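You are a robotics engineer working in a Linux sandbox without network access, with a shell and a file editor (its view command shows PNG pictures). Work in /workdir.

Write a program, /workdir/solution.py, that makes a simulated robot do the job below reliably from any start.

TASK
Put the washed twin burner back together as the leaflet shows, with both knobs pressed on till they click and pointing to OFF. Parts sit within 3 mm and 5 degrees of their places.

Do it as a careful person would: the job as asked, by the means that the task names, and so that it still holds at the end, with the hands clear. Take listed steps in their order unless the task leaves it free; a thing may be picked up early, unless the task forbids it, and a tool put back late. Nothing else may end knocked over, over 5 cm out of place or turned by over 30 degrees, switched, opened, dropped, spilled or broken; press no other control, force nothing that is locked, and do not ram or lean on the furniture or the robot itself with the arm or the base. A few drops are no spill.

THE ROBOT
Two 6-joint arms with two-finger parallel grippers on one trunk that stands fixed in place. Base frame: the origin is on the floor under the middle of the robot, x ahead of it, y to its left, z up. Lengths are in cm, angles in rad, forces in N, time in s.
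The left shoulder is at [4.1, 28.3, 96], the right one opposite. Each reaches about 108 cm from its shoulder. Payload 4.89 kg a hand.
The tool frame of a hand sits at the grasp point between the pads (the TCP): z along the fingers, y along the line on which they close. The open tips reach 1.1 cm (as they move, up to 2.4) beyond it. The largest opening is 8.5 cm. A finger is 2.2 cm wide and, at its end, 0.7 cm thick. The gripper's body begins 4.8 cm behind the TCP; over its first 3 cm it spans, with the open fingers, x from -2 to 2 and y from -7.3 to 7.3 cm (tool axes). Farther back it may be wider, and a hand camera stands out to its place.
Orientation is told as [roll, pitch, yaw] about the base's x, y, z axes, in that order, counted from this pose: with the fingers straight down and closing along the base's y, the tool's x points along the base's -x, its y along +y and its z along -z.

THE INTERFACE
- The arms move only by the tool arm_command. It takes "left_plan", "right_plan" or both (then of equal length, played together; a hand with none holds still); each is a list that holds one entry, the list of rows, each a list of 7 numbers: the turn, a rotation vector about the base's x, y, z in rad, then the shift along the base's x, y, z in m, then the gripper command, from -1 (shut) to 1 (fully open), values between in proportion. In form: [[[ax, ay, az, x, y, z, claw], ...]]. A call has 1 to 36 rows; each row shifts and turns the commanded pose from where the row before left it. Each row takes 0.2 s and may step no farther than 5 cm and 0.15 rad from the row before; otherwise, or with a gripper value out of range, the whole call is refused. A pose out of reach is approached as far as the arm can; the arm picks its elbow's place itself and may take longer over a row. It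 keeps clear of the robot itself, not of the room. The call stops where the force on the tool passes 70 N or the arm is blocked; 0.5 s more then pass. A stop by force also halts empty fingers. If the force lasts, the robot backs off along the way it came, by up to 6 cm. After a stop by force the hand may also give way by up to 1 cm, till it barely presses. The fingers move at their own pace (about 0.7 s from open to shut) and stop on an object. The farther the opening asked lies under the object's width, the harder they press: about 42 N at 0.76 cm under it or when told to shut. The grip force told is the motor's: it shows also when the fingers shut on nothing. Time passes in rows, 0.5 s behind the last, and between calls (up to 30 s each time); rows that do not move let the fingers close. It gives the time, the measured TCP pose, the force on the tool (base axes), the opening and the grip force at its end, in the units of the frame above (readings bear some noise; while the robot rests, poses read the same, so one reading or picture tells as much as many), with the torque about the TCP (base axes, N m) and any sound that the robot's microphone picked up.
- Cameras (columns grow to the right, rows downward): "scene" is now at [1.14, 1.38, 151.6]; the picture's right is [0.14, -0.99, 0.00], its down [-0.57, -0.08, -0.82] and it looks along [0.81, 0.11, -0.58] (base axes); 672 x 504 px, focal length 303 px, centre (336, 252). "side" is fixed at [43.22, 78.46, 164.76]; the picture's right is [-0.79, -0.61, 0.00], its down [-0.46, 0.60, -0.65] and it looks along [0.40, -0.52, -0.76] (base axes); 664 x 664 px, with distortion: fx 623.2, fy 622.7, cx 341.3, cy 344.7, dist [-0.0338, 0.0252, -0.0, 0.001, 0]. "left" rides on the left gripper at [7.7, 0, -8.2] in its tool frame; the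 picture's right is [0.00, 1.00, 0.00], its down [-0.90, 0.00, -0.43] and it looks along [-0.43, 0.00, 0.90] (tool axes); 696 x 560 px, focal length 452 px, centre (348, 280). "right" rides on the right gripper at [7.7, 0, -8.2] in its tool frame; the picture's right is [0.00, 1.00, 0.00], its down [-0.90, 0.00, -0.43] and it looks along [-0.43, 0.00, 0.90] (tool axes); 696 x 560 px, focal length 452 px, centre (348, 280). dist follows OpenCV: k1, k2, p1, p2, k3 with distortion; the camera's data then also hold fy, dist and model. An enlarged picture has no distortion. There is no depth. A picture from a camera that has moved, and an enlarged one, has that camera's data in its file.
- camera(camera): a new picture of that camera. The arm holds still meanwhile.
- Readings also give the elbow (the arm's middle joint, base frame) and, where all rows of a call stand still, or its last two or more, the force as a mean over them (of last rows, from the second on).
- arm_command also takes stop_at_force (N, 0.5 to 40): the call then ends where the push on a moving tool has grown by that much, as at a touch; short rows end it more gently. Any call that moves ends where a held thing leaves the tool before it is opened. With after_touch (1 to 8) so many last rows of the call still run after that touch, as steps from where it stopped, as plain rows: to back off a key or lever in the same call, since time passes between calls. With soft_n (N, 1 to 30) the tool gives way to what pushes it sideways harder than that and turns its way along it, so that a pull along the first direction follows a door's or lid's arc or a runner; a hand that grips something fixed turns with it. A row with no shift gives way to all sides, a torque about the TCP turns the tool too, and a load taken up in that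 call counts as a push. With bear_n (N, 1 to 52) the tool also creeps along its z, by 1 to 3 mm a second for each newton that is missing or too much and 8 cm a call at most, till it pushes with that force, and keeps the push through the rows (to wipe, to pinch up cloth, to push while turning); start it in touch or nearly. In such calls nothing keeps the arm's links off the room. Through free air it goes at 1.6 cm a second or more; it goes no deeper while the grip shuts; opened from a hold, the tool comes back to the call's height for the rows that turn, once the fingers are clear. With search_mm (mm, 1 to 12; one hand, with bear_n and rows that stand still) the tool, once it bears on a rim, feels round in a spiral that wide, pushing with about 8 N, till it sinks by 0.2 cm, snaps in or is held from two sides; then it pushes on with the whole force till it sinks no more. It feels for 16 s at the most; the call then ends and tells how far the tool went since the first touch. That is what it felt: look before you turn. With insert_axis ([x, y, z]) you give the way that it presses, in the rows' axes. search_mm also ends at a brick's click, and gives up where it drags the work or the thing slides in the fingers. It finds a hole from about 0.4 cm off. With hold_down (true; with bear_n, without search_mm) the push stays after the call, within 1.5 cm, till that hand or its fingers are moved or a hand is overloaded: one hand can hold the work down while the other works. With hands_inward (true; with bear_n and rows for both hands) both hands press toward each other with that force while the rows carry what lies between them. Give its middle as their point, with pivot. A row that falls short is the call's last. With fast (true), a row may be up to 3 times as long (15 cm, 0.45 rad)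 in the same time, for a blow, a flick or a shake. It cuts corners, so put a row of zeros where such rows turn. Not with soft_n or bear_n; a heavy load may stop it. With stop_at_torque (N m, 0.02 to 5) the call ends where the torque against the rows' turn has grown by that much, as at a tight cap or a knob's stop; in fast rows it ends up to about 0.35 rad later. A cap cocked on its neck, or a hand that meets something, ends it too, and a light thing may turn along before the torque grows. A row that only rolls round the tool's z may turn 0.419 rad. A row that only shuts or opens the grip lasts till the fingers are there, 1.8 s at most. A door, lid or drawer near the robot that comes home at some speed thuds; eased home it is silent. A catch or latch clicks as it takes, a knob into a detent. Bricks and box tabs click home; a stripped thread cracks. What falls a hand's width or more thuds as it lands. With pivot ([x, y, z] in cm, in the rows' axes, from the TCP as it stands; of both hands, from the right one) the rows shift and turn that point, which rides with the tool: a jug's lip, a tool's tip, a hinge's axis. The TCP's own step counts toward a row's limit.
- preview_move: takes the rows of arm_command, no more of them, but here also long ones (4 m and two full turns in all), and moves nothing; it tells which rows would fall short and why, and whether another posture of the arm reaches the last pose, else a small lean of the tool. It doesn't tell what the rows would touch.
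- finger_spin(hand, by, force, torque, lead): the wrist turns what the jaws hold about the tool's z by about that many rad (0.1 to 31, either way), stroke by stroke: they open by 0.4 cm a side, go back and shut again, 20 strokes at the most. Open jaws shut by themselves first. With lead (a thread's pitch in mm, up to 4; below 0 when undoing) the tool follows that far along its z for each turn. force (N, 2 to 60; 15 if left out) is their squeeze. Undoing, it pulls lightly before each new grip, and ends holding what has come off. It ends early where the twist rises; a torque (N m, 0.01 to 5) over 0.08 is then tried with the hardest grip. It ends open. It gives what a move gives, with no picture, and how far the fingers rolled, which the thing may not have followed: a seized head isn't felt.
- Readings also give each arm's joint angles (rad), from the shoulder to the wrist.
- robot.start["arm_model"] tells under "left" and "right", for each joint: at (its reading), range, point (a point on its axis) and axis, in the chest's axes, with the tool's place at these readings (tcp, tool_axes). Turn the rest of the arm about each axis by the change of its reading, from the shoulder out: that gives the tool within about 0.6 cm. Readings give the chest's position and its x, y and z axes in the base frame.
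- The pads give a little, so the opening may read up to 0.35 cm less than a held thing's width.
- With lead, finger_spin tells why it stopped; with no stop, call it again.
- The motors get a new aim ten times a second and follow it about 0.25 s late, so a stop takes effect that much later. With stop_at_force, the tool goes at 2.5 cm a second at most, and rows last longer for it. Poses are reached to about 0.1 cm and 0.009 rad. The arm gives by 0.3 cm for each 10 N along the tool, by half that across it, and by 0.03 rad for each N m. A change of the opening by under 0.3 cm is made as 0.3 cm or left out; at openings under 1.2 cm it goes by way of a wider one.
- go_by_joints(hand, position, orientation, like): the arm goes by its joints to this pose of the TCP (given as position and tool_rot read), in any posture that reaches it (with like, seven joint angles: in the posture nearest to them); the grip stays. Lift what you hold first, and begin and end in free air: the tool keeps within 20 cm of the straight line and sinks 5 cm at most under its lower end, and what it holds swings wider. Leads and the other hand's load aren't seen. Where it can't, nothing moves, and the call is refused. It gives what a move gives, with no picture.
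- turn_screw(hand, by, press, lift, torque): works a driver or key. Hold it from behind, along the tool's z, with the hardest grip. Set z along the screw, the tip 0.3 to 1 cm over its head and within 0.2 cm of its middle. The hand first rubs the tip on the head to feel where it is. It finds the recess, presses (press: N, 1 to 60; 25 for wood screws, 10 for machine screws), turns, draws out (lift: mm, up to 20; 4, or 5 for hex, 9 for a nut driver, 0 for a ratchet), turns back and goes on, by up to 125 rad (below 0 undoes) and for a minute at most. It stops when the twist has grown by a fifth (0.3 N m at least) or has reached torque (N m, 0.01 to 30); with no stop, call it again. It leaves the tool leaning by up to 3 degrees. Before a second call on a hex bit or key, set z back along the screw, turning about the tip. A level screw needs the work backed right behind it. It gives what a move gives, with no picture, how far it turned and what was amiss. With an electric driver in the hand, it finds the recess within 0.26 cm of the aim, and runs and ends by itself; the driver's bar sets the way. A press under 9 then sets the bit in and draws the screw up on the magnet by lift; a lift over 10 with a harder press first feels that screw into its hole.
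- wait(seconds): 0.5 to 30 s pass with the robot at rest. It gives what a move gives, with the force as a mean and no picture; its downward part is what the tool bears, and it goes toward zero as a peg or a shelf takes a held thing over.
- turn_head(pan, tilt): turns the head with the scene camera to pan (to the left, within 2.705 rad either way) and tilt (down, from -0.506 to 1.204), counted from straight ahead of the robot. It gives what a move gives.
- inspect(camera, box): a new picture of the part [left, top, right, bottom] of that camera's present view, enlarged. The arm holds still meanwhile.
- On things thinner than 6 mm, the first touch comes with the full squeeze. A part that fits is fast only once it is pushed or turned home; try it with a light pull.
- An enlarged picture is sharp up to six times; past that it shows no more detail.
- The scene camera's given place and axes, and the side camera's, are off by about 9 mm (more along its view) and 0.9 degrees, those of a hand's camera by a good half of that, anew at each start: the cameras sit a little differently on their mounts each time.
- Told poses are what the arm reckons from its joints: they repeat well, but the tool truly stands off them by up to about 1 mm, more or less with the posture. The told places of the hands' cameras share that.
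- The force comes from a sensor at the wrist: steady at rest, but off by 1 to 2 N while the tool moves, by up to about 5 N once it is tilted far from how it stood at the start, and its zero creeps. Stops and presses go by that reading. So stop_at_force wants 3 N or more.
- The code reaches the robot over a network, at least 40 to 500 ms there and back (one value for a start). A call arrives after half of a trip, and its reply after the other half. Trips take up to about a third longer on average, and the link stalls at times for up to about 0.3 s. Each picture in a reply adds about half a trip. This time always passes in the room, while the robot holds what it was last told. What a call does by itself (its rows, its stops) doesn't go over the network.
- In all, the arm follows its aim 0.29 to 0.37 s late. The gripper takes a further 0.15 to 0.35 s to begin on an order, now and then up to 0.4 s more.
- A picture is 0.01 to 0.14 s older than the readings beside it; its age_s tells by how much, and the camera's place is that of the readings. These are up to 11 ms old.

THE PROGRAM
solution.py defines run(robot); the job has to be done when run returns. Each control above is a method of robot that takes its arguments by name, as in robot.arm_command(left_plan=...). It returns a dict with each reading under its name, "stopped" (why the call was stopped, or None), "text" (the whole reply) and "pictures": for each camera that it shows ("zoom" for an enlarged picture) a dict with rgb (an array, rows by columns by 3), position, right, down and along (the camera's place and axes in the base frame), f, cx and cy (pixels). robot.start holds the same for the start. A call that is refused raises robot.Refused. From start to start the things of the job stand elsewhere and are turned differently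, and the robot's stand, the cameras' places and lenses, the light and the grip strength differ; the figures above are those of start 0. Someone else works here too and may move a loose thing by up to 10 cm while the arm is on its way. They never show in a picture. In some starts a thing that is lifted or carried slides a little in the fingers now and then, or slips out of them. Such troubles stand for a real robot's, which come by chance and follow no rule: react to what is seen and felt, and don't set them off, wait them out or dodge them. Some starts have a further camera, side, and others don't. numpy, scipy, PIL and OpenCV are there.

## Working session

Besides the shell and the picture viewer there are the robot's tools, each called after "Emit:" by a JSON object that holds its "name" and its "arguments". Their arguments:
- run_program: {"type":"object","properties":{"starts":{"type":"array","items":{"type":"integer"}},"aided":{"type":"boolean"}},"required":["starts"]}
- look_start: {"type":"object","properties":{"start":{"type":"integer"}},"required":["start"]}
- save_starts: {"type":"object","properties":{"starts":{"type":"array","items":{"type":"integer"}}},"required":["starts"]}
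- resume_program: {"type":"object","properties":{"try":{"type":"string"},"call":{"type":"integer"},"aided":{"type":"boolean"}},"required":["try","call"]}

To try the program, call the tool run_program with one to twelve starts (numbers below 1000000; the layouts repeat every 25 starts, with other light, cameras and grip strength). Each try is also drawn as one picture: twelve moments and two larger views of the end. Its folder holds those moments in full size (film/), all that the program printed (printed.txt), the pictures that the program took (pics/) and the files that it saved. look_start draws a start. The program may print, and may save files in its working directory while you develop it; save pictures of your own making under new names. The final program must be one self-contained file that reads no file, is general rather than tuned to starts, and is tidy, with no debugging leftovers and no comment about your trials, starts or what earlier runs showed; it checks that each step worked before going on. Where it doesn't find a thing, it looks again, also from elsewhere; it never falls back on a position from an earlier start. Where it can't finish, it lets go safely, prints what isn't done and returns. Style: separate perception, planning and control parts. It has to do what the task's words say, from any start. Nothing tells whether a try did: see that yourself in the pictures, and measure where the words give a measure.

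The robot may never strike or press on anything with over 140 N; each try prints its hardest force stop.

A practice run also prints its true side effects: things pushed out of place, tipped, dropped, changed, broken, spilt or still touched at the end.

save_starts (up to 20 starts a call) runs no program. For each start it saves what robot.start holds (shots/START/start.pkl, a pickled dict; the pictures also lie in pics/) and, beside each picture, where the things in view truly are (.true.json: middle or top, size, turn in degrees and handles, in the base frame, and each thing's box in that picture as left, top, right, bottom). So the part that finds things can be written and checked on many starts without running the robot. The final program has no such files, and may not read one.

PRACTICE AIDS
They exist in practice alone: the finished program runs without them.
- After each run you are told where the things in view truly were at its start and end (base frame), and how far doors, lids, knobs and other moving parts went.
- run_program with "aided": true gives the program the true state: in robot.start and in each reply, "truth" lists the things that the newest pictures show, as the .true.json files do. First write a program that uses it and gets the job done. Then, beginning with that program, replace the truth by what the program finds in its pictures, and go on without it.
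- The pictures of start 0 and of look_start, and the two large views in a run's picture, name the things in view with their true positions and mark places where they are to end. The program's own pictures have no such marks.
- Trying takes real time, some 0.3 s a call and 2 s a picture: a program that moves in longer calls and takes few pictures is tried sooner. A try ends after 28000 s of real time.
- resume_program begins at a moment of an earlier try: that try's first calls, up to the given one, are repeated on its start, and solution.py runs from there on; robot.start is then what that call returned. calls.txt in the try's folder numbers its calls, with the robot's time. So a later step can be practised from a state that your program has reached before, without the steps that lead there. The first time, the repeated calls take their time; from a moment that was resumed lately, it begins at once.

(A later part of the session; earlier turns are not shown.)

Emit:
{"name": "run_program", "arguments": {"starts": [22,10,16,5], "aided": true}}

```text
start 22: the program ran to its end; ended at 179 s after 74 calls; force stops 0; side effects: none; picture: runs/015_start22/film.png
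truly, at the start (base frame, cm): twin burner middle [92.3, 15.7, 78.7], turned -91.0 degrees; drip pan middle [76.5, 53.0, 75.0], turned 130.0 degrees; large burner head middle [70.4, 36.2, 75.4], turned 171.0 degrees; large flame ring middle [72.6, 10.5, 74.6], turned -90.0 degrees; large burner cap middle [92.1, 42.5, 74.7], turned -94.0 degrees; round pan stand middle [100.0, 57.8, 76.4], turned -1.0 degrees; drip pan middle [75.0, -18.3, 75.0], turned -98.0 degrees; small burner head middle [74.0, -4.0, 75.4], turned -63.0 degrees; small flame ring middle [74.4, 18.5, 74.6], turned 16.0 degrees; small burner cap middle [103.2, -13.2, 74.7], turned 86.0 degrees; round pan stand middle [94.6, -28.7, 76.4], turned -91.0 degrees; burner knob middle [69.7, 27.3, 75.4], turned -80.0 degrees; burner knob middle [74.7, 3.4, 75.4], turned -62.0 degrees
truly, at the end (base frame, cm): twin burner middle [92.3, 15.7, 78.7], turned -91.0 degrees; drip pan middle [76.5, 53.0, 75.0], turned 130.0 degrees; large burner head middle [70.4, 36.2, 75.4], turned 171.0 degrees; large flame ring middle [72.6, 10.5, 74.6], turned -90.0 degrees; large burner cap middle [92.1, 42.5, 74.7], turned -94.0 degrees; round pan stand middle [100.0, 57.8, 76.4], turned -1.0 degrees; drip pan middle [75.0, -18.3, 75.0], turned -98.0 degrees; small burner head middle [74.0, -4.0, 75.4], turned -63.0 degrees; small flame ring middle [74.4, 18.5, 74.6], turned 16.0 degrees; small burner cap middle [103.2, -13.2, 74.7], turned 86.0 degrees; round pan stand middle [94.6, -28.7, 76.4], turned -91.0 degrees; burner knob middle [83.4, 20.3, 82.7], turned -90.0 degrees; burner knob middle [83.3, 11.3, 82.7], turned -91.0 degrees
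#73 SAY The burner is assembled. | tcp [83.29, 11.27, 91.04] [52.09, -49.99, 109.92]
calls 74 real 194 cpu 46

start 10: the program ran to its end; ended at 209 s after 78 calls; force stops 0; side effects: none; picture: runs/015_start10/film.png
truly, at the start (base frame, cm): twin burner middle [90.6, 18.6, 78.7], turned 85.0 degrees; drip pan middle [75.2, 56.1, 75.0], turned 39.0 degrees; large burner head middle [67.6, 39.8, 75.4], turned 0.0 degrees; large flame ring middle [70.7, 14.6, 74.6], turned -68.0 degrees; large burner cap middle [91.9, 49.0, 74.7], turned -85.0 degrees; round pan stand middle [99.4, 65.6, 76.4], turned -46.0 degrees; drip pan middle [66.3, -17.0, 75.0], turned 160.0 degrees; small burner head middle [68.3, -0.7, 75.4], turned 150.0 degrees; small flame ring middle [71.2, 24.0, 74.6], turned -169.0 degrees; small burner cap middle [90.2, -8.9, 74.7], turned 171.0 degrees; round pan stand middle [87.8, -24.0, 76.4], turned -175.0 degrees; burner knob middle [71.1, 32.1, 75.4], turned 169.0 degrees; burner knob middle [65.5, 6.9, 75.4], turned 4.0 degrees
truly, at the end (base frame, cm): twin burner middle [90.6, 18.6, 78.7], turned 85.0 degrees; drip pan middle [75.2, 56.1, 75.0], turned 39.0 degrees; large burner head middle [67.6, 39.8, 75.4], turned 0.0 degrees; large flame ring middle [70.7, 14.6, 74.6], turned -68.0 degrees; large burner cap middle [91.9, 49.0, 74.7], turned -85.0 degrees; round pan stand middle [99.4, 65.6, 76.4], turned -46.0 degrees; drip pan middle [66.3, -17.0, 75.0], turned 160.0 degrees; small burner head middle [68.3, -0.7, 75.4], turned 150.0 degrees; small flame ring middle [71.2, 24.0, 74.6], turned -169.0 degrees; small burner cap middle [90.2, -8.9, 74.7], turned 171.0 degrees; round pan stand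 middle [87.8, -24.0, 76.4], turned -175.0 degrees; burner knob middle [99.9, 22.3, 82.7], turned 85.0 degrees; burner knob middle [99.1, 13.3, 82.7], turned 84.0 degrees
#77 SAY The burner is assembled. | tcp [99.55, 22.5, 91.24] [51.91, -50.0, 110.0]
calls 78 real 207 cpu 43

start 16: the program ran to its end; ended at 182 s after 77 calls; force stops 0; side effects: none; picture: runs/015_start16/film.png
truly, at the start (base frame, cm): twin burner middle [89.4, 19.3, 78.7], turned -82.0 degrees; drip pan middle [78.3, 66.2, 75.0], turned 17.0 degrees; large burner head middle [65.7, 39.0, 75.4], turned -6.0 degrees; large flame ring middle [67.5, 13.7, 74.6], turned -147.0 degrees; large burner cap middle [80.1, 49.5, 74.7], turned -89.0 degrees; round pan stand middle [99.3, 57.6, 76.4], turned -91.0 degrees; drip pan middle [70.0, -18.2, 75.0], turned -90.0 degrees; small burner head middle [68.8, 1.2, 75.4], turned 164.0 degrees; small flame ring middle [66.3, 51.4, 74.6], turned -101.0 degrees; small burner cap middle [83.3, -16.1, 74.7], turned -48.0 degrees; round pan stand middle [101.1, -19.5, 76.4], turned -27.0 degrees; burner knob middle [67.8, 25.0, 75.4], turned -34.0 degrees; burner knob middle [61.8, -4.5, 75.4], turned -157.0 degrees
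truly, at the end (base frame, cm): twin burner middle [89.4, 19.3, 78.7], turned -82.0 degrees; drip pan middle [78.3, 66.2, 75.0], turned 17.0 degrees; large burner head middle [65.7, 39.0, 75.4], turned -6.0 degrees; large flame ring middle [67.5, 13.7, 74.6], turned -147.0 degrees; large burner cap middle [80.1, 49.5, 74.7], turned -89.0 degrees; round pan stand middle [99.3, 57.6, 76.4], turned -91.0 degrees; drip pan middle [70.0, -18.2, 75.0], turned -90.0 degrees; small burner head middle [68.8, 1.2, 75.4], turned 164.0 degrees; small flame ring middle [66.3, 51.4, 74.6], turned -101.0 degrees; small burner cap middle [83.3, -16.1, 74.7], turned -48.0 degrees; round pan stand middle [101.1, -19.5, 76.4], turned -27.0 degrees; burner knob middle [80.0, 22.6, 82.7], turned -82.0 degrees; burner knob middle [81.2, 13.7, 82.7], turned -82.0 degrees
#76 SAY The burner is assembled. | tcp [81.44, 13.53, 91.43] [51.95, -50.0, 109.95]
calls 77 real 191 cpu 42

start 5: the program ran to its end; ended at 198 s after 73 calls; force stops 0; side effects: none; picture: runs/015_start5/film.png
truly, at the start (base frame, cm): twin burner middle [90.6, 14.0, 78.7], turned -91.0 degrees; drip pan middle [83.9, 63.8, 75.0], turned -131.0 degrees; large burner head middle [73.2, 41.6, 75.4], turned 179.0 degrees; large flame ring middle [72.0, 10.7, 74.6], turned -92.0 degrees; large burner cap middle [93.8, 44.6, 74.7], turned -109.0 degrees; round pan stand middle [111.4, 59.2, 76.4], turned -125.0 degrees; drip pan middle [84.7, -26.0, 75.0], turned -91.0 degrees; small burner head middle [72.3, -9.3, 75.4], turned -69.0 degrees; small flame ring middle [71.3, 18.6, 74.6], turned -58.0 degrees; small burner cap middle [86.3, -14.1, 74.7], turned 0.0 degrees; round pan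 stand middle [104.4, -27.0, 76.4], turned -7.0 degrees; burner knob middle [74.2, 29.2, 75.4], turned -100.0 degrees; burner knob middle [73.3, -0.5, 75.4], turned -94.0 degrees
truly, at the end (base frame, cm): twin burner middle [90.6, 14.0, 78.7], turned -91.0 degrees; drip pan middle [83.9, 63.8, 75.0], turned -131.0 degrees; large burner head middle [73.2, 41.6, 75.4], turned 179.0 degrees; large flame ring middle [72.0, 10.7, 74.6], turned -92.0 degrees; large burner cap middle [93.8, 44.6, 74.7], turned -109.0 degrees; round pan stand middle [111.4, 59.2, 76.4], turned -125.0 degrees; drip pan middle [84.7, -26.0, 75.0], turned -91.0 degrees; small burner head middle [72.3, -9.3, 75.4], turned -69.0 degrees; small flame ring middle [71.3, 18.6, 74.6], turned -58.0 degrees; small burner cap middle [86.3, -14.1, 74.7], turned 0.0 degrees; round pan stand middle [104.4, -27.0, 76.4], turned -7.0 degrees; burner knob middle [81.7, 18.6, 82.7], turned -90.0 degrees; burner knob middle [81.7, 9.6, 82.7], turned -91.0 degrees
#72 SAY The burner is assembled. | tcp [81.72, 9.59, 91.19] [52.05, -50.0, 109.9]
calls 73 real 196 cpu 40
```

```bash
cd /workdir; ls; ls dev dev/src; wc -l dev/src/*.py; cat dev/build.py
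```

```text
dev
pics
runs
shots
solution.py
start0
view
dev:
aid.py
build.py
drops.py
ed.py
exp_slip.py
geo.py
harness.py
lg.sh
lib0.py
mont.py
only.py
par0.pkl
picks.py
plan_dbg.py
plan_test.py
rec.py
sol.py
src
src_v1
src_v2
src_v3
t1.py
t10.py
t11.py
t12.py
t13.py
t14.py
t15.py
t16.py
t17.py
t18.py
t19.py
t2.py
t20.py
t21.py
t22.py
t23.py
t24.py
t25.py
t26.py
t27.py
t28.py
t29.py
t3.py
t30.py
t31.py
t32.py
t4.py
t5.py
t6.py
t7.py
t8.py
t9.py
truthlib.py

dev/src:
a_geometry.py
b_shapes.py
c_perception.py
d_planning.py
e_control.py
  117 dev/src/a_geometry.py
  277 dev/src/b_shapes.py
  529 dev/src/c_perception.py
  364 dev/src/d_planning.py
  512 dev/src/e_control.py
 1799 total
import glob,sys
src=''.join(open(f).read() for f in sorted(glob.glob('/workdir/dev/src/*.py')))
open('/workdir/dev/sol.py','w').write(src.rstrip()+'\n')
if len(sys.argv)>1:
    extra='' if sys.argv[1]=='final' else ''.join('\n\n'+open('/workdir/dev/'+n+'.py').read() for n in sys.argv[1:])
    open('/workdir/solution.py','w').write(src.rstrip()+'\n'+extra)
```

```bash
cd /workdir/dev; cat src/a_geometry.py src/b_shapes.py
```

```text
"""Reassembles a twin gas burner with a two-armed robot.

The file has five sections: geometry, the shapes of the parts, perception, planning and control.
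Lengths are in cm, angles in rad and forces in N.
"""
import contextlib
import copy
import dataclasses
import functools
import itertools
import math
import re
from dataclasses import dataclass

import cv2
import numpy as np
from scipy.spatial.transform import Rotation

# ======================================================================================================
# Geometry
# ======================================================================================================

UP = np.array([0.0, 0.0, 1.0])
FINGERS_DOWN = np.diag([-1.0, 1.0, -1.0])


def rotation(vector):
    return Rotation.from_rotvec(vector).as_matrix()


def rotation_vector(matrix):
    return Rotation.from_matrix(matrix).as_rotvec()


def about_z(angle):
    c, s = math.cos(angle), math.sin(angle)
    return np.array([[c, -s, 0.0], [s, c, 0.0], [0.0, 0.0, 1.0]])


def wrap(angle, period=2 * math.pi):
    return (angle + period / 2) % period - period / 2


def unit(vectors):
    return vectors / (np.linalg.norm(vectors, axis=-1, keepdims=True) + 1e-12)


def tool_axes(azimuth, tilt):
    """Fingers down, tilted so that the hand's camera rises, then turned about the vertical."""
    return about_z(azimuth) @ rotation([0.0, tilt, 0.0]) @ FINGERS_DOWN


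def twist_and_swing(matrix):
    """Splits a rotation into a lean (a level rotation vector) followed by a turn about the vertical."""
    twist = math.atan2(matrix[1, 0] - matrix[0, 1], matrix[0, 0] + matrix[1, 1])
    return twist, rotation_vector(about_z(-twist) @ matrix)


class Pose:
    """A rigid frame: axes R (as columns) and origin p."""

    def __init__(self, R=np.eye(3), p=(0.0, 0.0, 0.0)):
        self.R, self.p = np.array(R, float), np.array(p, float)

    @classmethod
    def level(cls, x, y, z, yaw=0.0):
        return cls(about_z(yaw), (x, y, z))

    def __matmul__(self, other):
        return Pose(self.R @ other.R, self.R @ other.p + self.p)

    def inverse(self):
        return Pose(self.R.T, -self.R.T @ self.p)

    def apply(self, points):
        return np.asarray(points, float) @ self.R.T + self.p

    def local(self, points):
        return (np.asarray(points, float) - self.p) @ self.R

    def shifted(self, shift):
        return Pose(self.R, self.p + shift)

    def raised(self, height):
        return self.shifted(height * UP)

    def turned(self, angle):
        return Pose(self.R @ about_z(angle), self.p)

    def nudged(self, step):
        """Moved by a shift and a rotation vector about its own origin, both in the outer axes."""
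        return Pose(rotation(step[3:]) @ self.R, self.p + step[:3])

    def step_from(self, other):
        return np.concatenate([self.p - other.p, rotation_vector(self.R @ other.R.T)])

    @property
    def yaw(self):
        return twist_and_swing(self.R)[0]

    @property
    def lean(self):
        return math.acos(np.clip(self.R[2, 2], -1.0, 1.0))


def box_surface(low, high, spacing):
    """Points that cover the faces of an axis-aligned box."""
    low, high = np.minimum(low, high), np.maximum(low, high)
    axes = [np.linspace(a, b, int(math.ceil((b - a) / spacing)) + 1) for a, b in zip(low, high)]
    points = np.stack(np.meshgrid(*axes), -1).reshape(-1, 3)
    return points[(np.isclose(points, low) | np.isclose(points, high)).any(1)]


def circle_points(radius, z, count, x=0.0, y=0.0):
    angles = (np.arange(count) + 0.5) * 2 * math.pi / count
    return np.stack([x + radius * np.cos(angles), y + radius * np.sin(angles), np.full(count, float(z))], 1)


# ======================================================================================================
# Shapes of the burner, its parts and the robot
# ======================================================================================================


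@dataclass
class Tube:
    """An upright solid ring; a cylinder where the inner radius is zero."""
    inner: float
    outer: float
    bottom: float
    top: float
    x: float = 0.0
    y: float = 0.0

    def blocks(self, points, eye, slack):
        rays = eye - points
        rise = np.where(np.abs(rays[:, 2]) < 1e-6, 1e-6, rays[:, 2])
        a, b = (self.bottom + slack - points[:, 2]) / rise, (self.top - slack - points[:, 2]) / rise
        enter, leave = np.clip(np.minimum(a, b), 0, 1), np.clip(np.maximum(a, b), 0, 1)
        start, run = points[:, :2] - (self.x, self.y), rays[:, :2]
        nearest = np.clip(-(start * run).sum(1) / ((run * run).sum(1) + 1e-12), enter, leave)
        radii = [np.linalg.norm(start + t[:, None] * run, axis=1) for t in (nearest, enter, leave)]
        in_wall = np.maximum(radii[1], radii[2]) > self.inner + slack if self.inner else True
        return (leave > enter) & (radii[0] < self.outer - slack) & in_wall

    def surface(self, spacing):
        radii = np.linspace(self.inner, self.outer, int(math.ceil((self.outer - self.inner) / spacing)) + 1)
        return np.vstack([circle_points(r, z, int(2 * math.pi * r / spacing) + 3, self.x, self.y)
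                          for r in radii for z in (self.bottom, self.top)])


@dataclass
class Block:
    """A solid box, turned about the shape's axis."""
    low: tuple
    high: tuple
    yaw: float = 0.0

    def blocks(self, points, eye, slack):
        axes = about_z(self.yaw)
        start, rays = points @ axes, (eye - points) @ axes
        rays = np.where(np.abs(rays) < 1e-6, 1e-6, rays)
        a, b = (np.add(self.low, slack) - start) / rays, (np.subtract(self.high, slack) - start) / rays
        return np.minimum(np.maximum(a, b).min(1), 1) > np.maximum(np.minimum(a, b).max(1), 0)

    def surface(self, spacing):
        return box_surface(self.low, self.high, spacing) @ about_z(self.yaw).T


class Shape:
    """A rigid thing: solids that hide and collide, and edges that show in a picture.

    The origin is at the bottom of its axis. It looks the same after a turn by 2 pi / symmetry (0: any turn).
    Its first solid is the widest. rims: (radius, z) of circular edges round the axis; dashed: such edges with gaps,
    used while its turn is not known; lines: polylines; rods: cylinders seen in outline.
    """

    def __init__(self, name, solids, rims=(), dashed=(), lines=(), rods=(), symmetry=1, colour=None, spacing=0.25):
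        self.name, self.solids, self.rods, self.symmetry, self.colour = name, solids, rods, symmetry, colour
        self.waist = solids[0]
        self.keyed = symmetry in (1, 4)
        rims, dashed = ([self._along(loop(r, z, max(16, int(2 * math.pi * r / spacing))), math.inf) for r, z in circles]
                        for circles in (rims, dashed))
        self._round_edges = rims + dashed
        self._edges = rims + [self._along(np.asarray(line, float), spacing) for line in lines]
        self.skin = np.vstack([solid.surface(0.25) for solid in solids])
        self.hull = np.vstack([solid.surface(0.9) for solid in solids])
        self.radius = np.linalg.norm(self.skin[:, :2], axis=1).max()
        self.small = self.radius < 6.0

    @property
    def middle(self):
        return np.array([0.0, 0.0, (self.waist.bottom + self.waist.top) / 2])

    @property
    def core(self):
        """Points inside the widest solid, which show the part's colour from any side."""
        return circle_points(max((self.waist.inner + self.waist.outer) / 2, self.waist.outer - 0.9), self.middle[2], 24)

    @staticmethod
    def _along(line, spacing):
        points, tangents = [], []
        for a, b in zip(line[:-1], line[1:]):
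            count = max(1, round(np.linalg.norm(b - a) / spacing))
            points += [a + (b - a) * (i + 0.5) / count for i in range(count)]
            tangents += [unit(b - a)] * count
        return np.array(points), np.array(tangents)

    def turns(self):
        """Turns about its axis that make no difference to how it is held or seated."""
        return np.linspace(0, 2 * math.pi, self.symmetry if self.keyed else 72, endpoint=False)

    def hides(self, points, eye, slack=0.04):
        hidden = np.zeros(len(points), bool)
        for solid in self.solids:
            hidden |= solid.blocks(points, eye, slack)
        return hidden

    def outline(self, eye, rims_only=False):
        """The edge points, with their tangents, that show from the eye (all in the shape's frame)."""
        pieces = list(self._round_edges if rims_only else self._edges)
        for rod in self.rods:
            dx, dy = eye[0] - rod.x, eye[1] - rod.y
            if math.hypot(dx, dy) > 0.12 * abs(eye[2]) + rod.outer:
                for side in (-1, 1):
                    angle = math.atan2(dy, dx) + side * math.acos(rod.outer / math.hypot(dx, dy))
                    x, y = rod.x + rod.outer * math.cos(angle), rod.y + rod.outer * math.sin(angle)
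                    pieces.append(self._along(np.array([(x, y, rod.bottom), (x, y, rod.top)]), 0.25))
        points, tangents = (np.vstack(column) for column in zip(*pieces))
        shown = ~self.hides(points, eye)
        return points[shown], tangents[shown]


def loop(radius, z, count, x=0.0, y=0.0):
    """A closed polyline whose sides touch the circle at their middles."""
    corners = circle_points(radius / math.cos(math.pi / count), z, count, x, y)
    return np.vstack([corners, corners[:1]])


def rectangle(x0, x1, half_width, z, yaw=0.0):
    corners = [(x0, -half_width), (x1, -half_width), (x1, half_width), (x0, half_width), (x0, -half_width)]
    return np.array([(x, y, z) for x, y in corners]) @ about_z(yaw).T


COLOURS = TABLE_COLOUR, BLACK, GREY, BLUE, BRASS = range(5)
BURNER_HEIGHT = 7.0
WELLS = {"large": (-11.2, 2.7), "small": (11.2, 2.7)}
WELL_RADIUS = 5.96
SPINDLES = [(-4.5, -8.9), (4.5, -8.9)]
PIN_OFFSET = 3.7


def burner_shape():
    """Its frame lies on the top plate, x along the length, y to the rear."""
    solids = [Block((-22, -12.5, -BURNER_HEIGHT), (22, 12.5, -1.2)),
              Block((-22, -12.5, -1.2), (22, -3.3, 0)), Block((-22, 8.7, -1.2), (22, 12.5, 0))]
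    solids += [Block((x0, -3.3, -1.2), (x1, 8.7, 0)) for x0, x1 in ((-22, -17.2), (-5.2, 5.2), (17.2, 22))]
    lines, rods = [rectangle(-22, 22, 12.5, 0)], []
    for x, y in WELLS.values():
        well = loop(5.93, 0, 20) @ about_z(math.pi / 20).T + (x, y, 0)
        lines += [well, loop(1.8, -0.4, 28, x, y), loop(0.78, 0.85, 20, x, y), loop(0.99, 0.85, 20, x, y)]
        rods.append(Tube(0, 0.25, -0.2, 2.3, x, y + PIN_OFFSET))
        solids += [Tube(6.05, 8.5, -1.2, 0, x, y), Tube(0, 1.8, -1.2, -0.4, x, y), Tube(0, 1.15, -0.4, 0.75, x, y),
                   Tube(0, 0.25, -1.2, 2.4, x, y + PIN_OFFSET)]
    for x, y in SPINDLES:
        lines += [loop(0.9, 0.3, 28, x, y), loop(0.2, 1.58, 10, x, y)]
        rods.append(Tube(0, 0.3, 0.4, 1.45, x, y))
        solids += [Tube(0, 0.9, 0, 0.3, x, y), Tube(0, 0.3, 0.3, 1.55, x, y)]
    return Shape("burner", solids, lines=lines, rods=rods, spacing=0.8)


def pan_shape():
    solids = [Tube(5.62, 7.4, 1.1, 1.35), Tube(7.19, 7.4, 1.1, 2.1), Tube(5.4, 5.7, 0.3, 1.1), Tube(4.67, 5.4, 0, 0.25)]
    return Shape("drip pan", solids, rims=[(7.4, 2.1), (7.19, 2.1), (7.4, 1.1), (4.67, 0.25), (4.67, 0), (5.62, 1.35)],
                 symmetry=0, colour=BLUE, spacing=0.5)


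def head_shape(size, radius):
    boss = radius - 0.82
    solids = [Tube(1.27, radius, 0.95, 2.2), Tube(1.27, 1.8, 0, 0.95), Tube(1.27, boss - 0.04, 2.2, 2.8),
              Tube(0.415, 0.78, 1.0, 1.6, PIN_OFFSET), Block((radius - 0.1, -0.37, 1.0), (3.1, 0.37, 1.55))]
    rims = [(radius, 2.2), (radius, 0.95), (1.27, 2.8), (1.8, 0), (1.27, 0)] + ([(boss - 0.08, 2.8)] if boss > 1.7 else [])
    eye = [loop(0.77, 1.58, 24, PIN_OFFSET), loop(0.415, 1.6, 16, PIN_OFFSET), loop(0.77, 1.0, 24, PIN_OFFSET)]
    return Shape(f"{size} burner head", solids, rims=rims, lines=eye, colour=GREY)


def ring_shape(size, radius, teeth):
    inner = radius - 0.72
    tops = [rectangle(inner, radius - 0.02, 0.14, 1.3, 2 * math.pi * k / teeth) for k in range(teeth)]
    return Shape(f"{size} flame ring", [Tube(inner, radius, 0, 1.3)], rims=[(radius, 0), (inner, 0)],
                 dashed=[(radius - 0.02, 1.3), (inner, 1.3)], lines=tops, symmetry=teeth, colour=BRASS, spacing=0.35)


def cap_shape(size, radius):
    solids = [Tube(0, radius, 0.6, 1.37), Tube(0, radius - 0.85, 0, 0.6)]
    return Shape(f"{size} burner cap", solids, rims=[(radius - 0.02, 1.37), (radius, 0.6), (radius - 0.85, 0)],
                 symmetry=0, colour=BLACK)


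def stand_shape():
    solids, lines = [Tube(7.6, 8.3, 0, 0.9)], []
    for yaw in np.arange(4) * math.pi / 2:
        solids += [Block((4.0, -0.3, 3.8), (8.35, 0.3, 4.8), yaw), Block((7.5, -0.3, 0.9), (8.3, 0.3, 3.8), yaw)]
        lines.append(rectangle(4.0, 8.33, 0.29, 4.78, yaw))
    return Shape("pan stand", solids, rims=[(8.3, 0.9), (8.3, 0), (7.6, 0.9), (7.6, 0)], lines=lines, symmetry=4,
                 colour=BLACK, spacing=0.5)


def knob_shape():
    """Its white mark points along x. The edges of its bar are rounded."""
    solids = [Tube(0, 1.8, 0, 1.3), Block((-1.8, -0.49, 1.3), (1.8, 0.49, 2.5)), Block((-1.6, -0.3, 2.5), (1.6, 0.3, 2.75))]
    corners = [(1.55, 0.24, 2.5), (-1.55, 0.24, 2.5), (-1.55, -0.24, 2.5), (1.55, -0.24, 2.5)]
    bar = [corner + about_z((k + i / 2) * math.pi / 2) @ (0.25, 0, 0) for k, corner in enumerate(corners) for i in range(3)]
    return Shape("knob", solids, rims=[(1.8, 1.3), (1.8, 0), (0.33, 0)], lines=[rectangle(0.4, 1.6, 0.17, 2.8), bar + bar[:1]],
                 colour=BLACK, spacing=0.12)


BURNER, PAN, STAND, KNOB = burner_shape(), pan_shape(), stand_shape(), knob_shape()
RADII = {"large": 2.9, "small": 2.2}
HEADS = {size: head_shape(size, radius) for size, radius in RADII.items()}
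RINGS = {size: ring_shape(size, RADII[size], teeth) for size, teeth in (("large", 30), ("small", 24))}
CAPS = {size: cap_shape(size, radius) for size, radius in RADII.items()}


@dataclass(eq=False)
class Thing:
    shape: Shape
    pose: Pose

    @property
    def middle(self):
        return self.pose.apply(self.shape.middle)


@dataclass(eq=False)
class Seat:
    """Where a part belongs (in the burner's frame), and the seat of the part that centres it."""
    shape: Shape
    place: Pose
    guide: "Seat" = None
    part: Thing = None
    attempts: int = 0

    def holds(self, part, burner, slack=1.0):
        """Whether the part sits here, with the burner at this pose; the slack widens the limits."""
        offset = (burner @ self.place).inverse() @ part.pose
        turn = wrap(offset.yaw, 2 * math.pi / self.shape.symmetry) if self.shape.keyed else 0.0
        errors = np.linalg.norm(offset.p[:2]) / 0.25, abs(offset.p[2]) / 0.28, offset.lean / 0.06, abs(turn) / 0.065
        return part.shape is self.shape and max(errors) < slack


def leaflet_steps():
    """The pairs of seats, in the leaflet's order."""
    rear = math.pi / 2
    pans = {s: Seat(PAN, Pose.level(*WELLS[s], -1.17)) for s in WELLS}
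    heads = {s: Seat(HEADS[s], Pose.level(*WELLS[s], -0.4, rear)) for s in WELLS}
    rings = {s: Seat(RINGS[s], Pose.level(*WELLS[s], 1.8), heads[s]) for s in WELLS}
    caps = {s: Seat(CAPS[s], Pose.level(*WELLS[s], 2.5), rings[s]) for s in WELLS}
    stands = {s: Seat(STAND, Pose.level(*WELLS[s], 0.0, math.pi / 4), pans[s]) for s in WELLS}
    knobs = [Seat(KNOB, Pose.level(x, y, 0.3, rear)) for x, y in SPINDLES]
    return [list(step.values()) for step in (pans, heads, rings, caps, stands)] + [knobs]


SIDES = {"left": 1, "right": -1}
FULL_GAP = 8.53
FINGER_HALF_WIDTH = 1.1
CAMERA_PLACE, CAMERA_AXIS = np.array([7.7, 0.0, -8.2]), np.array([-0.43, 0.0, 0.903])


def arm_base(hand):
    return np.array([6.0, 42.0 * SIDES[hand], 96.0])


def tip_depth(gap):
    """How far the fingertips reach beyond the TCP; they swing forward as they close."""
    return math.sqrt(5.75 ** 2 - (3.7 - (FULL_GAP - gap) / 2) ** 2) - 3.3


def finger_boxes(gap, side):
    """Pad, finger, link and knuckle on one side, as pairs of opposite corners in the tool frame."""
    y, tip = gap / 2, tip_depth(gap)
    return [((-FINGER_HALF_WIDTH, side * y, tip - 3.8), (FINGER_HALF_WIDTH, side * (y + 0.7), tip)),
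            ((-0.75, side * (y + 0.7), tip - 4.2), (0.75, side * (y + 1.35), tip - 0.65)),
            ((-2.0, side * (y + 0.4), tip - 6.0), (2.0, side * (y + 1.6), tip - 3.7)),
            ((-1.4, side * (y + 0.7), tip - 6.5), (1.4, side * (y + 3.15), tip - 4.3))]


def body_boxes(gap):
    """Palm, couplers, motor, connector, camera and wrist."""
    half = max(6.2, gap / 2 + 3.15)
    return [((-2.0, -4.2, -9.5), (2.0, 4.2, -4.8)), ((-1.4, -half, -9.7), (1.4, half, -4.8)),
            ((-3.75, -3.75, -16.0), (3.75, 3.75, -9.5)),
            ((-5.5, -1.5, -12.3), (-3.3, 1.5, -8.0)), ((6.3, -1.7, -11.5), (9.8, 1.7, -7.8)),
            ((-6.0, -6.0, -20.0), (6.0, 6.0, -16.0))]
```

```bash
cd /workdir/dev; sed -n 1,290p src/c_perception.py
```

```text
# ======================================================================================================
# Perception: pictures, model fitting, camera calibration and the search for things
# ======================================================================================================


class Grid:
    """A level raster over the space in front of the robot."""

    def __init__(self, low, high, pitch):
        self.low, self.pitch = np.array(low, float), pitch
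        self.xy = np.stack(np.meshgrid(*(np.arange(a, b, pitch) for a, b in zip(low, high)), indexing="ij"), -1)
        self.shape = self.xy.shape[:2]

    def at_height(self, z):
        return np.dstack([self.xy, np.full(self.shape, z)])

    def cells(self, points):
        index = np.rint((points[..., :2] - self.low) / self.pitch).astype(int)
        return np.clip(index[..., 0], 0, self.shape[0] - 1), np.clip(index[..., 1], 0, self.shape[1] - 1)

    def within(self, place, distance):
        return np.linalg.norm(self.xy - place[:2], axis=2) < distance

    def disc(self, radius, inner=-1.0):
        half = int(math.ceil(radius / self.pitch))
        distance = np.hypot(*np.mgrid[-half:half + 1, -half:half + 1]) * self.pitch
        return ((distance <= radius + self.pitch / 4) & (distance > inner)).astype(np.uint8)

    def peaks(self, values, count, apart):
        """The places of the highest finite values that lie this far apart."""
        values, found = values.copy(), []
        while len(found) < count and np.isfinite(values.max()):
            found.append(self.xy[np.unravel_index(values.argmax(), self.shape)])
            values[self.within(found[-1], apart)] = -np.inf
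        return found


TABLE_GRID = Grid((35, -85), (140, 100), 0.25)
USUAL_TABLE_HEIGHT = 75.0


class World:
    """What is known of the scene, and the tool poses at which a step has failed."""

    def __init__(self):
        self.table = USUAL_TABLE_HEIGHT
        self.burner = None
        self.parts = []
        self.tabletop = np.zeros(TABLE_GRID.shape, bool)
        self.clutter = np.zeros(TABLE_GRID.shape)
        self.failures = []

    @property
    def workspace(self):
        """The part of the table that the hands can get to."""
        return self.tabletop & (TABLE_GRID.within(arm_base("left"), 112.0) | TABLE_GRID.within(arm_base("right"), 112.0))

    def things(self, *without):
        return [thing for thing in [self.burner] + self.parts if thing not in without]

    def heights(self, *without):
        """The height of the known things, and of the table between them, over each cell."""
        heights = np.full(TABLE_GRID.shape, self.table, np.float32)
        for thing in self.things(*without):
            points = thing.pose.apply(thing.shape.skin)
            np.maximum.at(heights, TABLE_GRID.cells(points), points[:, 2].astype(np.float32))
        return cv2.morphologyEx(heights, cv2.MORPH_CLOSE, TABLE_GRID.disc(0.25))


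def clearance(points, heights):
    return (points[..., 2] - heights[TABLE_GRID.cells(points)]).min(-1)


def nearby(things, place, distance):
    return [thing for thing in things if np.linalg.norm(thing.pose.p - place) < thing.shape.radius + distance]


def told_pose(picture):
    u, _, vt = np.linalg.svd(np.stack([picture["right"], picture["down"], picture["along"]], 1))
    return Pose(u @ vt, picture["position"])


class Camera:
    """A hand's camera: its told mount in the tool frame, the correction of that, and how it renders colours."""

    def __init__(self, picture, tool):
        self.mount = tool.inverse() @ told_pose(picture)
        self.correction = Pose()
        self.steel = self.tabletop = None


class View:
    """One picture of a hand's camera."""

    def __init__(self, picture, camera, gap):
        self.camera, self.told, self.gap = camera, told_pose(picture), gap
        self.tool = self.told @ camera.mount.inverse()
        self.focal, self.centre = picture["f"], np.array([picture["cx"], picture["cy"]]) - 0.5
        self.image = cv2.GaussianBlur(np.asarray(picture["rgb"], np.float32), (0, 0), 0.7)
        self.free = self._free_pixels()
        gx, gy = (cv2.Sobel(self.image, cv2.CV_32F, *order, scale=0.125) for order in ((1, 0), (0, 1)))
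        energy = (gx * gx + gy * gy).sum(2)
        self.noise = max(0.8, math.sqrt(np.median(energy[self.free])))
        directions = np.dstack([(gx * gx - gy * gy).sum(2), 2 * (gx * gy).sum(2)])
        crest = np.maximum(np.sqrt(energy) - cv2.GaussianBlur(np.sqrt(energy), (0, 0), 2.0), 0.0) ** 2
        self._edge_fields = {0: directions * (self.free * crest / (crest + self.noise ** 2) / (energy + 1e-6))[..., None]}

    @property
    def pose(self):
        return self.told @ self.camera.correction

    def project(self, points):
        local = self.pose.local(points)
        return local[..., :2] / np.maximum(local[..., 2:], 1.0) * self.focal + self.centre

    def scale_at(self, point):
        """Pixels per cm."""
        return self.focal / max(5.0, self.pose.local(point)[2])

    def _free_pixels(self):
        """Where the picture shows neither the fingers nor its own border."""
        taken = np.ones(self.image.shape[:2], np.uint8)
        taken[1:-1, 1:-1] = 0
        for side in (-1, 1):
            boxes = [self.project(self.tool.apply(box_surface(*box, 99))) for box in finger_boxes(self.gap, side)]
            for group in (boxes[:2], boxes[2:]):
                cv2.fillConvexPoly(taken, cv2.convexHull(np.rint(np.vstack(group)).astype(np.int32)), 1)
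        return cv2.dilate(taken, np.ones((9, 9), np.uint8)) == 0

    def sample(self, layer, pixels):
        """The layer's values at these pixels; beyond the picture, those of its border."""
        index = np.rint(pixels).astype(int)
        return layer[np.clip(index[..., 1], 0, layer.shape[0] - 1), np.clip(index[..., 0], 0, layer.shape[1] - 1)]

    def shows(self, points, hiders):
        """Which of the points lie in the picture with nothing known in front of them."""
        shown = self.sample(self.free, self.project(points))
        for other in hiders:
            local, eye = other.pose.local(points[shown]), other.pose.local(self.pose.p)
            hidden = np.linalg.norm(np.cross(unit(eye - local), local), axis=1) < other.shape.radius + 3.0
            hidden[hidden] = other.shape.hides(local[hidden], eye, -0.03)
            shown[shown] = ~hidden
        return shown

    def tints(self):
        """For each pixel the logarithms of red over green, of blue over green and of green."""
        red, green, blue = cv2.split(np.log(cv2.GaussianBlur(self.image, (0, 0), 0.9) + 4.0))
        return np.dstack([red - green, blue - green, green])

    def colours(self):
        tints, green = self.tints(), (self.camera.tabletop - self.camera.steel)[:2]
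        hue, light = tints[..., :2] - self.camera.steel[:2], tints[..., 2] - self.camera.tabletop[2]
        tests = {BRASS: (hue[..., 1] < -0.25) & (hue[..., 0] > 0.0), BLUE: hue[..., 1] - hue[..., 0] > 0.13,
                 TABLE_COLOUR: (hue @ green > 0.5 * green @ green) & (light > -1.0), BLACK: light < -0.6}
        return np.select(list(tests.values()), list(tests), GREY).astype(np.uint8)

    def edge_field(self, blur):
        """The directions of sharp edges as doubled-angle vectors of about unit length, spread over this many pixels."""
        level = max(0, round(2 * math.log2(max(blur, 1.0))))
        if level not in self._edge_fields:
            sigma = 2 ** (level / 2)
            self._edge_fields[level] = cv2.GaussianBlur(self._edge_fields[0], (0, 0), sigma) * math.hypot(1, sigma / 1.1)
        return self._edge_fields[level]

    def outline(self, shape, pose, hiders=(), rims_only=False):
        """The shape's edge points that show here (in its own frame), their pixels and their normals."""
        points, tangents = shape.outline(pose.local(self.pose.p), rims_only)
        placed = pose.apply(points)
        pixels, shown = self.project(placed), self.shows(placed, nearby(hiders, pose.p, shape.radius + 12.0))
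        along = unit(self.project(pose.apply(points + 0.01 * tangents)) - pixels)
        return points[shown], pixels[shown], (along[:, ::-1] * (-1, 1))[shown]

    def edges_across(self, pixels, normals, reach):
        """Along each normal, the offset and the strength (in units of noise) of the likeliest edge."""
        steps = np.arange(-reach - 1.5, reach + 1.51, 0.5)
        lines = pixels[:, None] + steps[:, None] * normals[:, None]
        profile = sum(cv2.remap(self.image, (lines + k * normals[:, None, ::-1] * (-1, 1)).astype(np.float32), None,
                                cv2.INTER_CUBIC) for k in (-1, 0, 1)) / 3
        slope = np.linalg.norm(profile[:, 2:] - profile[:, :-2], axis=2) / self.noise
        before, at, after = slope[:, :-2], slope[:, 1:-1], slope[:, 2:]
        peak = (at >= after) & (at > before) & self.sample(self.free, lines[:, 2:-2])
        merit = peak * np.sqrt(at) * np.exp(-0.5 * (steps[2:-2] / (0.6 * reach)) ** 2)
        best = (np.arange(len(pixels)), merit.argmax(1))
        a, b, c = before[best], at[best], after[best]
        return steps[2:-2][best[1]] + 0.25 * (a - c) / np.minimum(a - 2 * b + c, -1e-6), b * (merit[best] > 0)


class Match:
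    """The edges of a picture that lie near a shape's outline."""

    def __init__(self, view, shape, pose, reach, hiders=(), rims_only=False):
        self.view = view
        self.points, pixels, self.normals = view.outline(shape, pose, hiders, rims_only)
        reach = max(2.0, reach * view.scale_at(pose.p))
        offsets, strength = view.edges_across(pixels, self.normals, reach) if len(pixels) else (np.zeros(0), np.zeros(0))
        self.found = pixels + offsets[:, None] * self.normals
        self.weights = np.clip((strength - 2.0) / 8.0, 0, 1)
        self.softness = max(0.6, reach / 4)
        self.hits = int(((np.abs(offsets) < 1.0 + 0.02 * view.scale_at(pose.p)) & (strength > 2.5)).sum())

    def equations(self, pose):
        """Weighted residuals, and their derivatives by the shape's pose and by the camera's correction."""
        camera = self.view.pose
        placed = pose.apply(self.points)
        local = camera.local(placed)
        errors = ((self.view.project(placed) - self.found) * self.normals).sum(1)
        slant = (self.normals * local[:, :2]).sum(1) / local[:, 2]
        pull = np.column_stack([self.normals, -slant]) * (self.view.focal / local[:, 2:])
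        outer = pull @ camera.R.T
        by_pose = np.hstack([outer, np.cross(placed - pose.p, outer)])
        by_camera = -np.hstack([pull, np.cross(local, pull)])
        root = np.sqrt(self.weights / (1 + (errors / self.softness) ** 2)) / 2.0
        return errors * root, by_pose * root[:, None], by_camera * root[:, None]


@dataclass
class Fit:
    """A fitted pose, the share of the outline that lies on edges, and the number of outline points in view."""
    pose: Pose
    support: float
    seen: int


def best_fit(fits):
    return max(fits, key=lambda found: found.support, default=Fit(Pose(), 0.0, 0))


def leeway(shift, turn, axes=np.eye(3)):
    """The weight of a pose's prior, from the spreads expected along and about these axes."""
    frame = np.kron(np.eye(2), axes)
    return frame @ np.diag(np.concatenate([shift, turn]) ** -2.0) @ frame.T


def upright(height=0.05, yaw=0.2):
    return leeway((1.0, 1.0, height), (0.001, 0.001, yaw))


LOOSE = leeway((1.0, 1.0, 0.4), (0.12, 0.12, 0.12))
RESTING = leeway((0.5, 0.5, 0.2), (0.04, 0.04, 0.1))


def adjust(matches, pose, guess, prior, camera):
    """The pose that brings the outline onto the matched edges; given a camera, corrects that as well."""
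    camera_prior = leeway((0.4, 0.4, 0.6), (0.012, 0.012, 0.012)) if camera else np.eye(6)
    weight = np.block([[prior, np.zeros((6, 6))], [np.zeros((6, 6)), camera_prior]])
    for _ in range(4):
        errors, by_pose, by_camera = (np.concatenate(c) for c in zip(*(m.equations(pose) for m in matches)))
        slopes = np.hstack([by_pose, by_camera * (camera is not None)])
        drift = np.concatenate([pose.step_from(guess), (camera.correction if camera else Pose()).step_from(Pose())])
        step = -np.linalg.solve(slopes.T @ slopes + weight, slopes.T @ errors + weight @ drift)
        pose = pose.nudged(step[:6])
        if camera:
            camera.correction = camera.correction @ Pose().nudged(step[6:])
    return pose


def fit(shape, guess, views, prior, hiders=(), reaches=(0.3, 0.15, 0.07), rims_only=False, camera=None):
    """Moves the shape until its outline lies on the pictures' edges, which it looks for within ever less reach."""
    pose = guess
    for reach in reaches:
        pose = adjust([Match(view, shape, pose, reach, hiders, rims_only) for view in views], pose, guess, prior, camera)
    matches = [Match(view, shape, pose, 0.07, hiders, rims_only) for view in views]
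    seen = sum(len(m.points) for m in matches)
    return Fit(pose, sum(m.hits for m in matches) / max(seen, 1), seen)


def edge_scores(shape, pose, shifts, views, blur, hiders=(), rims_only=False):
    """How well the outline lies on edges of its own direction at each shift of the pose, from 0 to about 1."""
    total, count = np.zeros(len(shifts)), 0
    for view in views:
        points, _, normals = view.outline(shape, pose, hiders, rims_only)
        doubled = np.column_stack([normals[:, 0] ** 2 - normals[:, 1] ** 2, 2 * normals[:, 0] * normals[:, 1]])
        field = view.edge_field(blur * view.scale_at(pose.p))
        total += (view.sample(field, view.project(pose.apply(points) + shifts[:, None])) * doubled).sum((1, 2))
        count += len(points)
    return total / max(count, 20)


def level_shifts(extent, step):
    steps = np.arange(-round(extent / step), round(extent / step) + 1) * step
    shifts = np.array([(x, y, 0.0) for x in steps for y in steps])
    return shifts[np.linalg.norm(shifts, axis=1) <= extent + step / 2]


def best_turn(shape, pose, views, hiders, any_turn=False):
    """The pose, turned about the part's own axis to where its whole outline fits best."""
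    if not shape.symmetry:
        return pose
```

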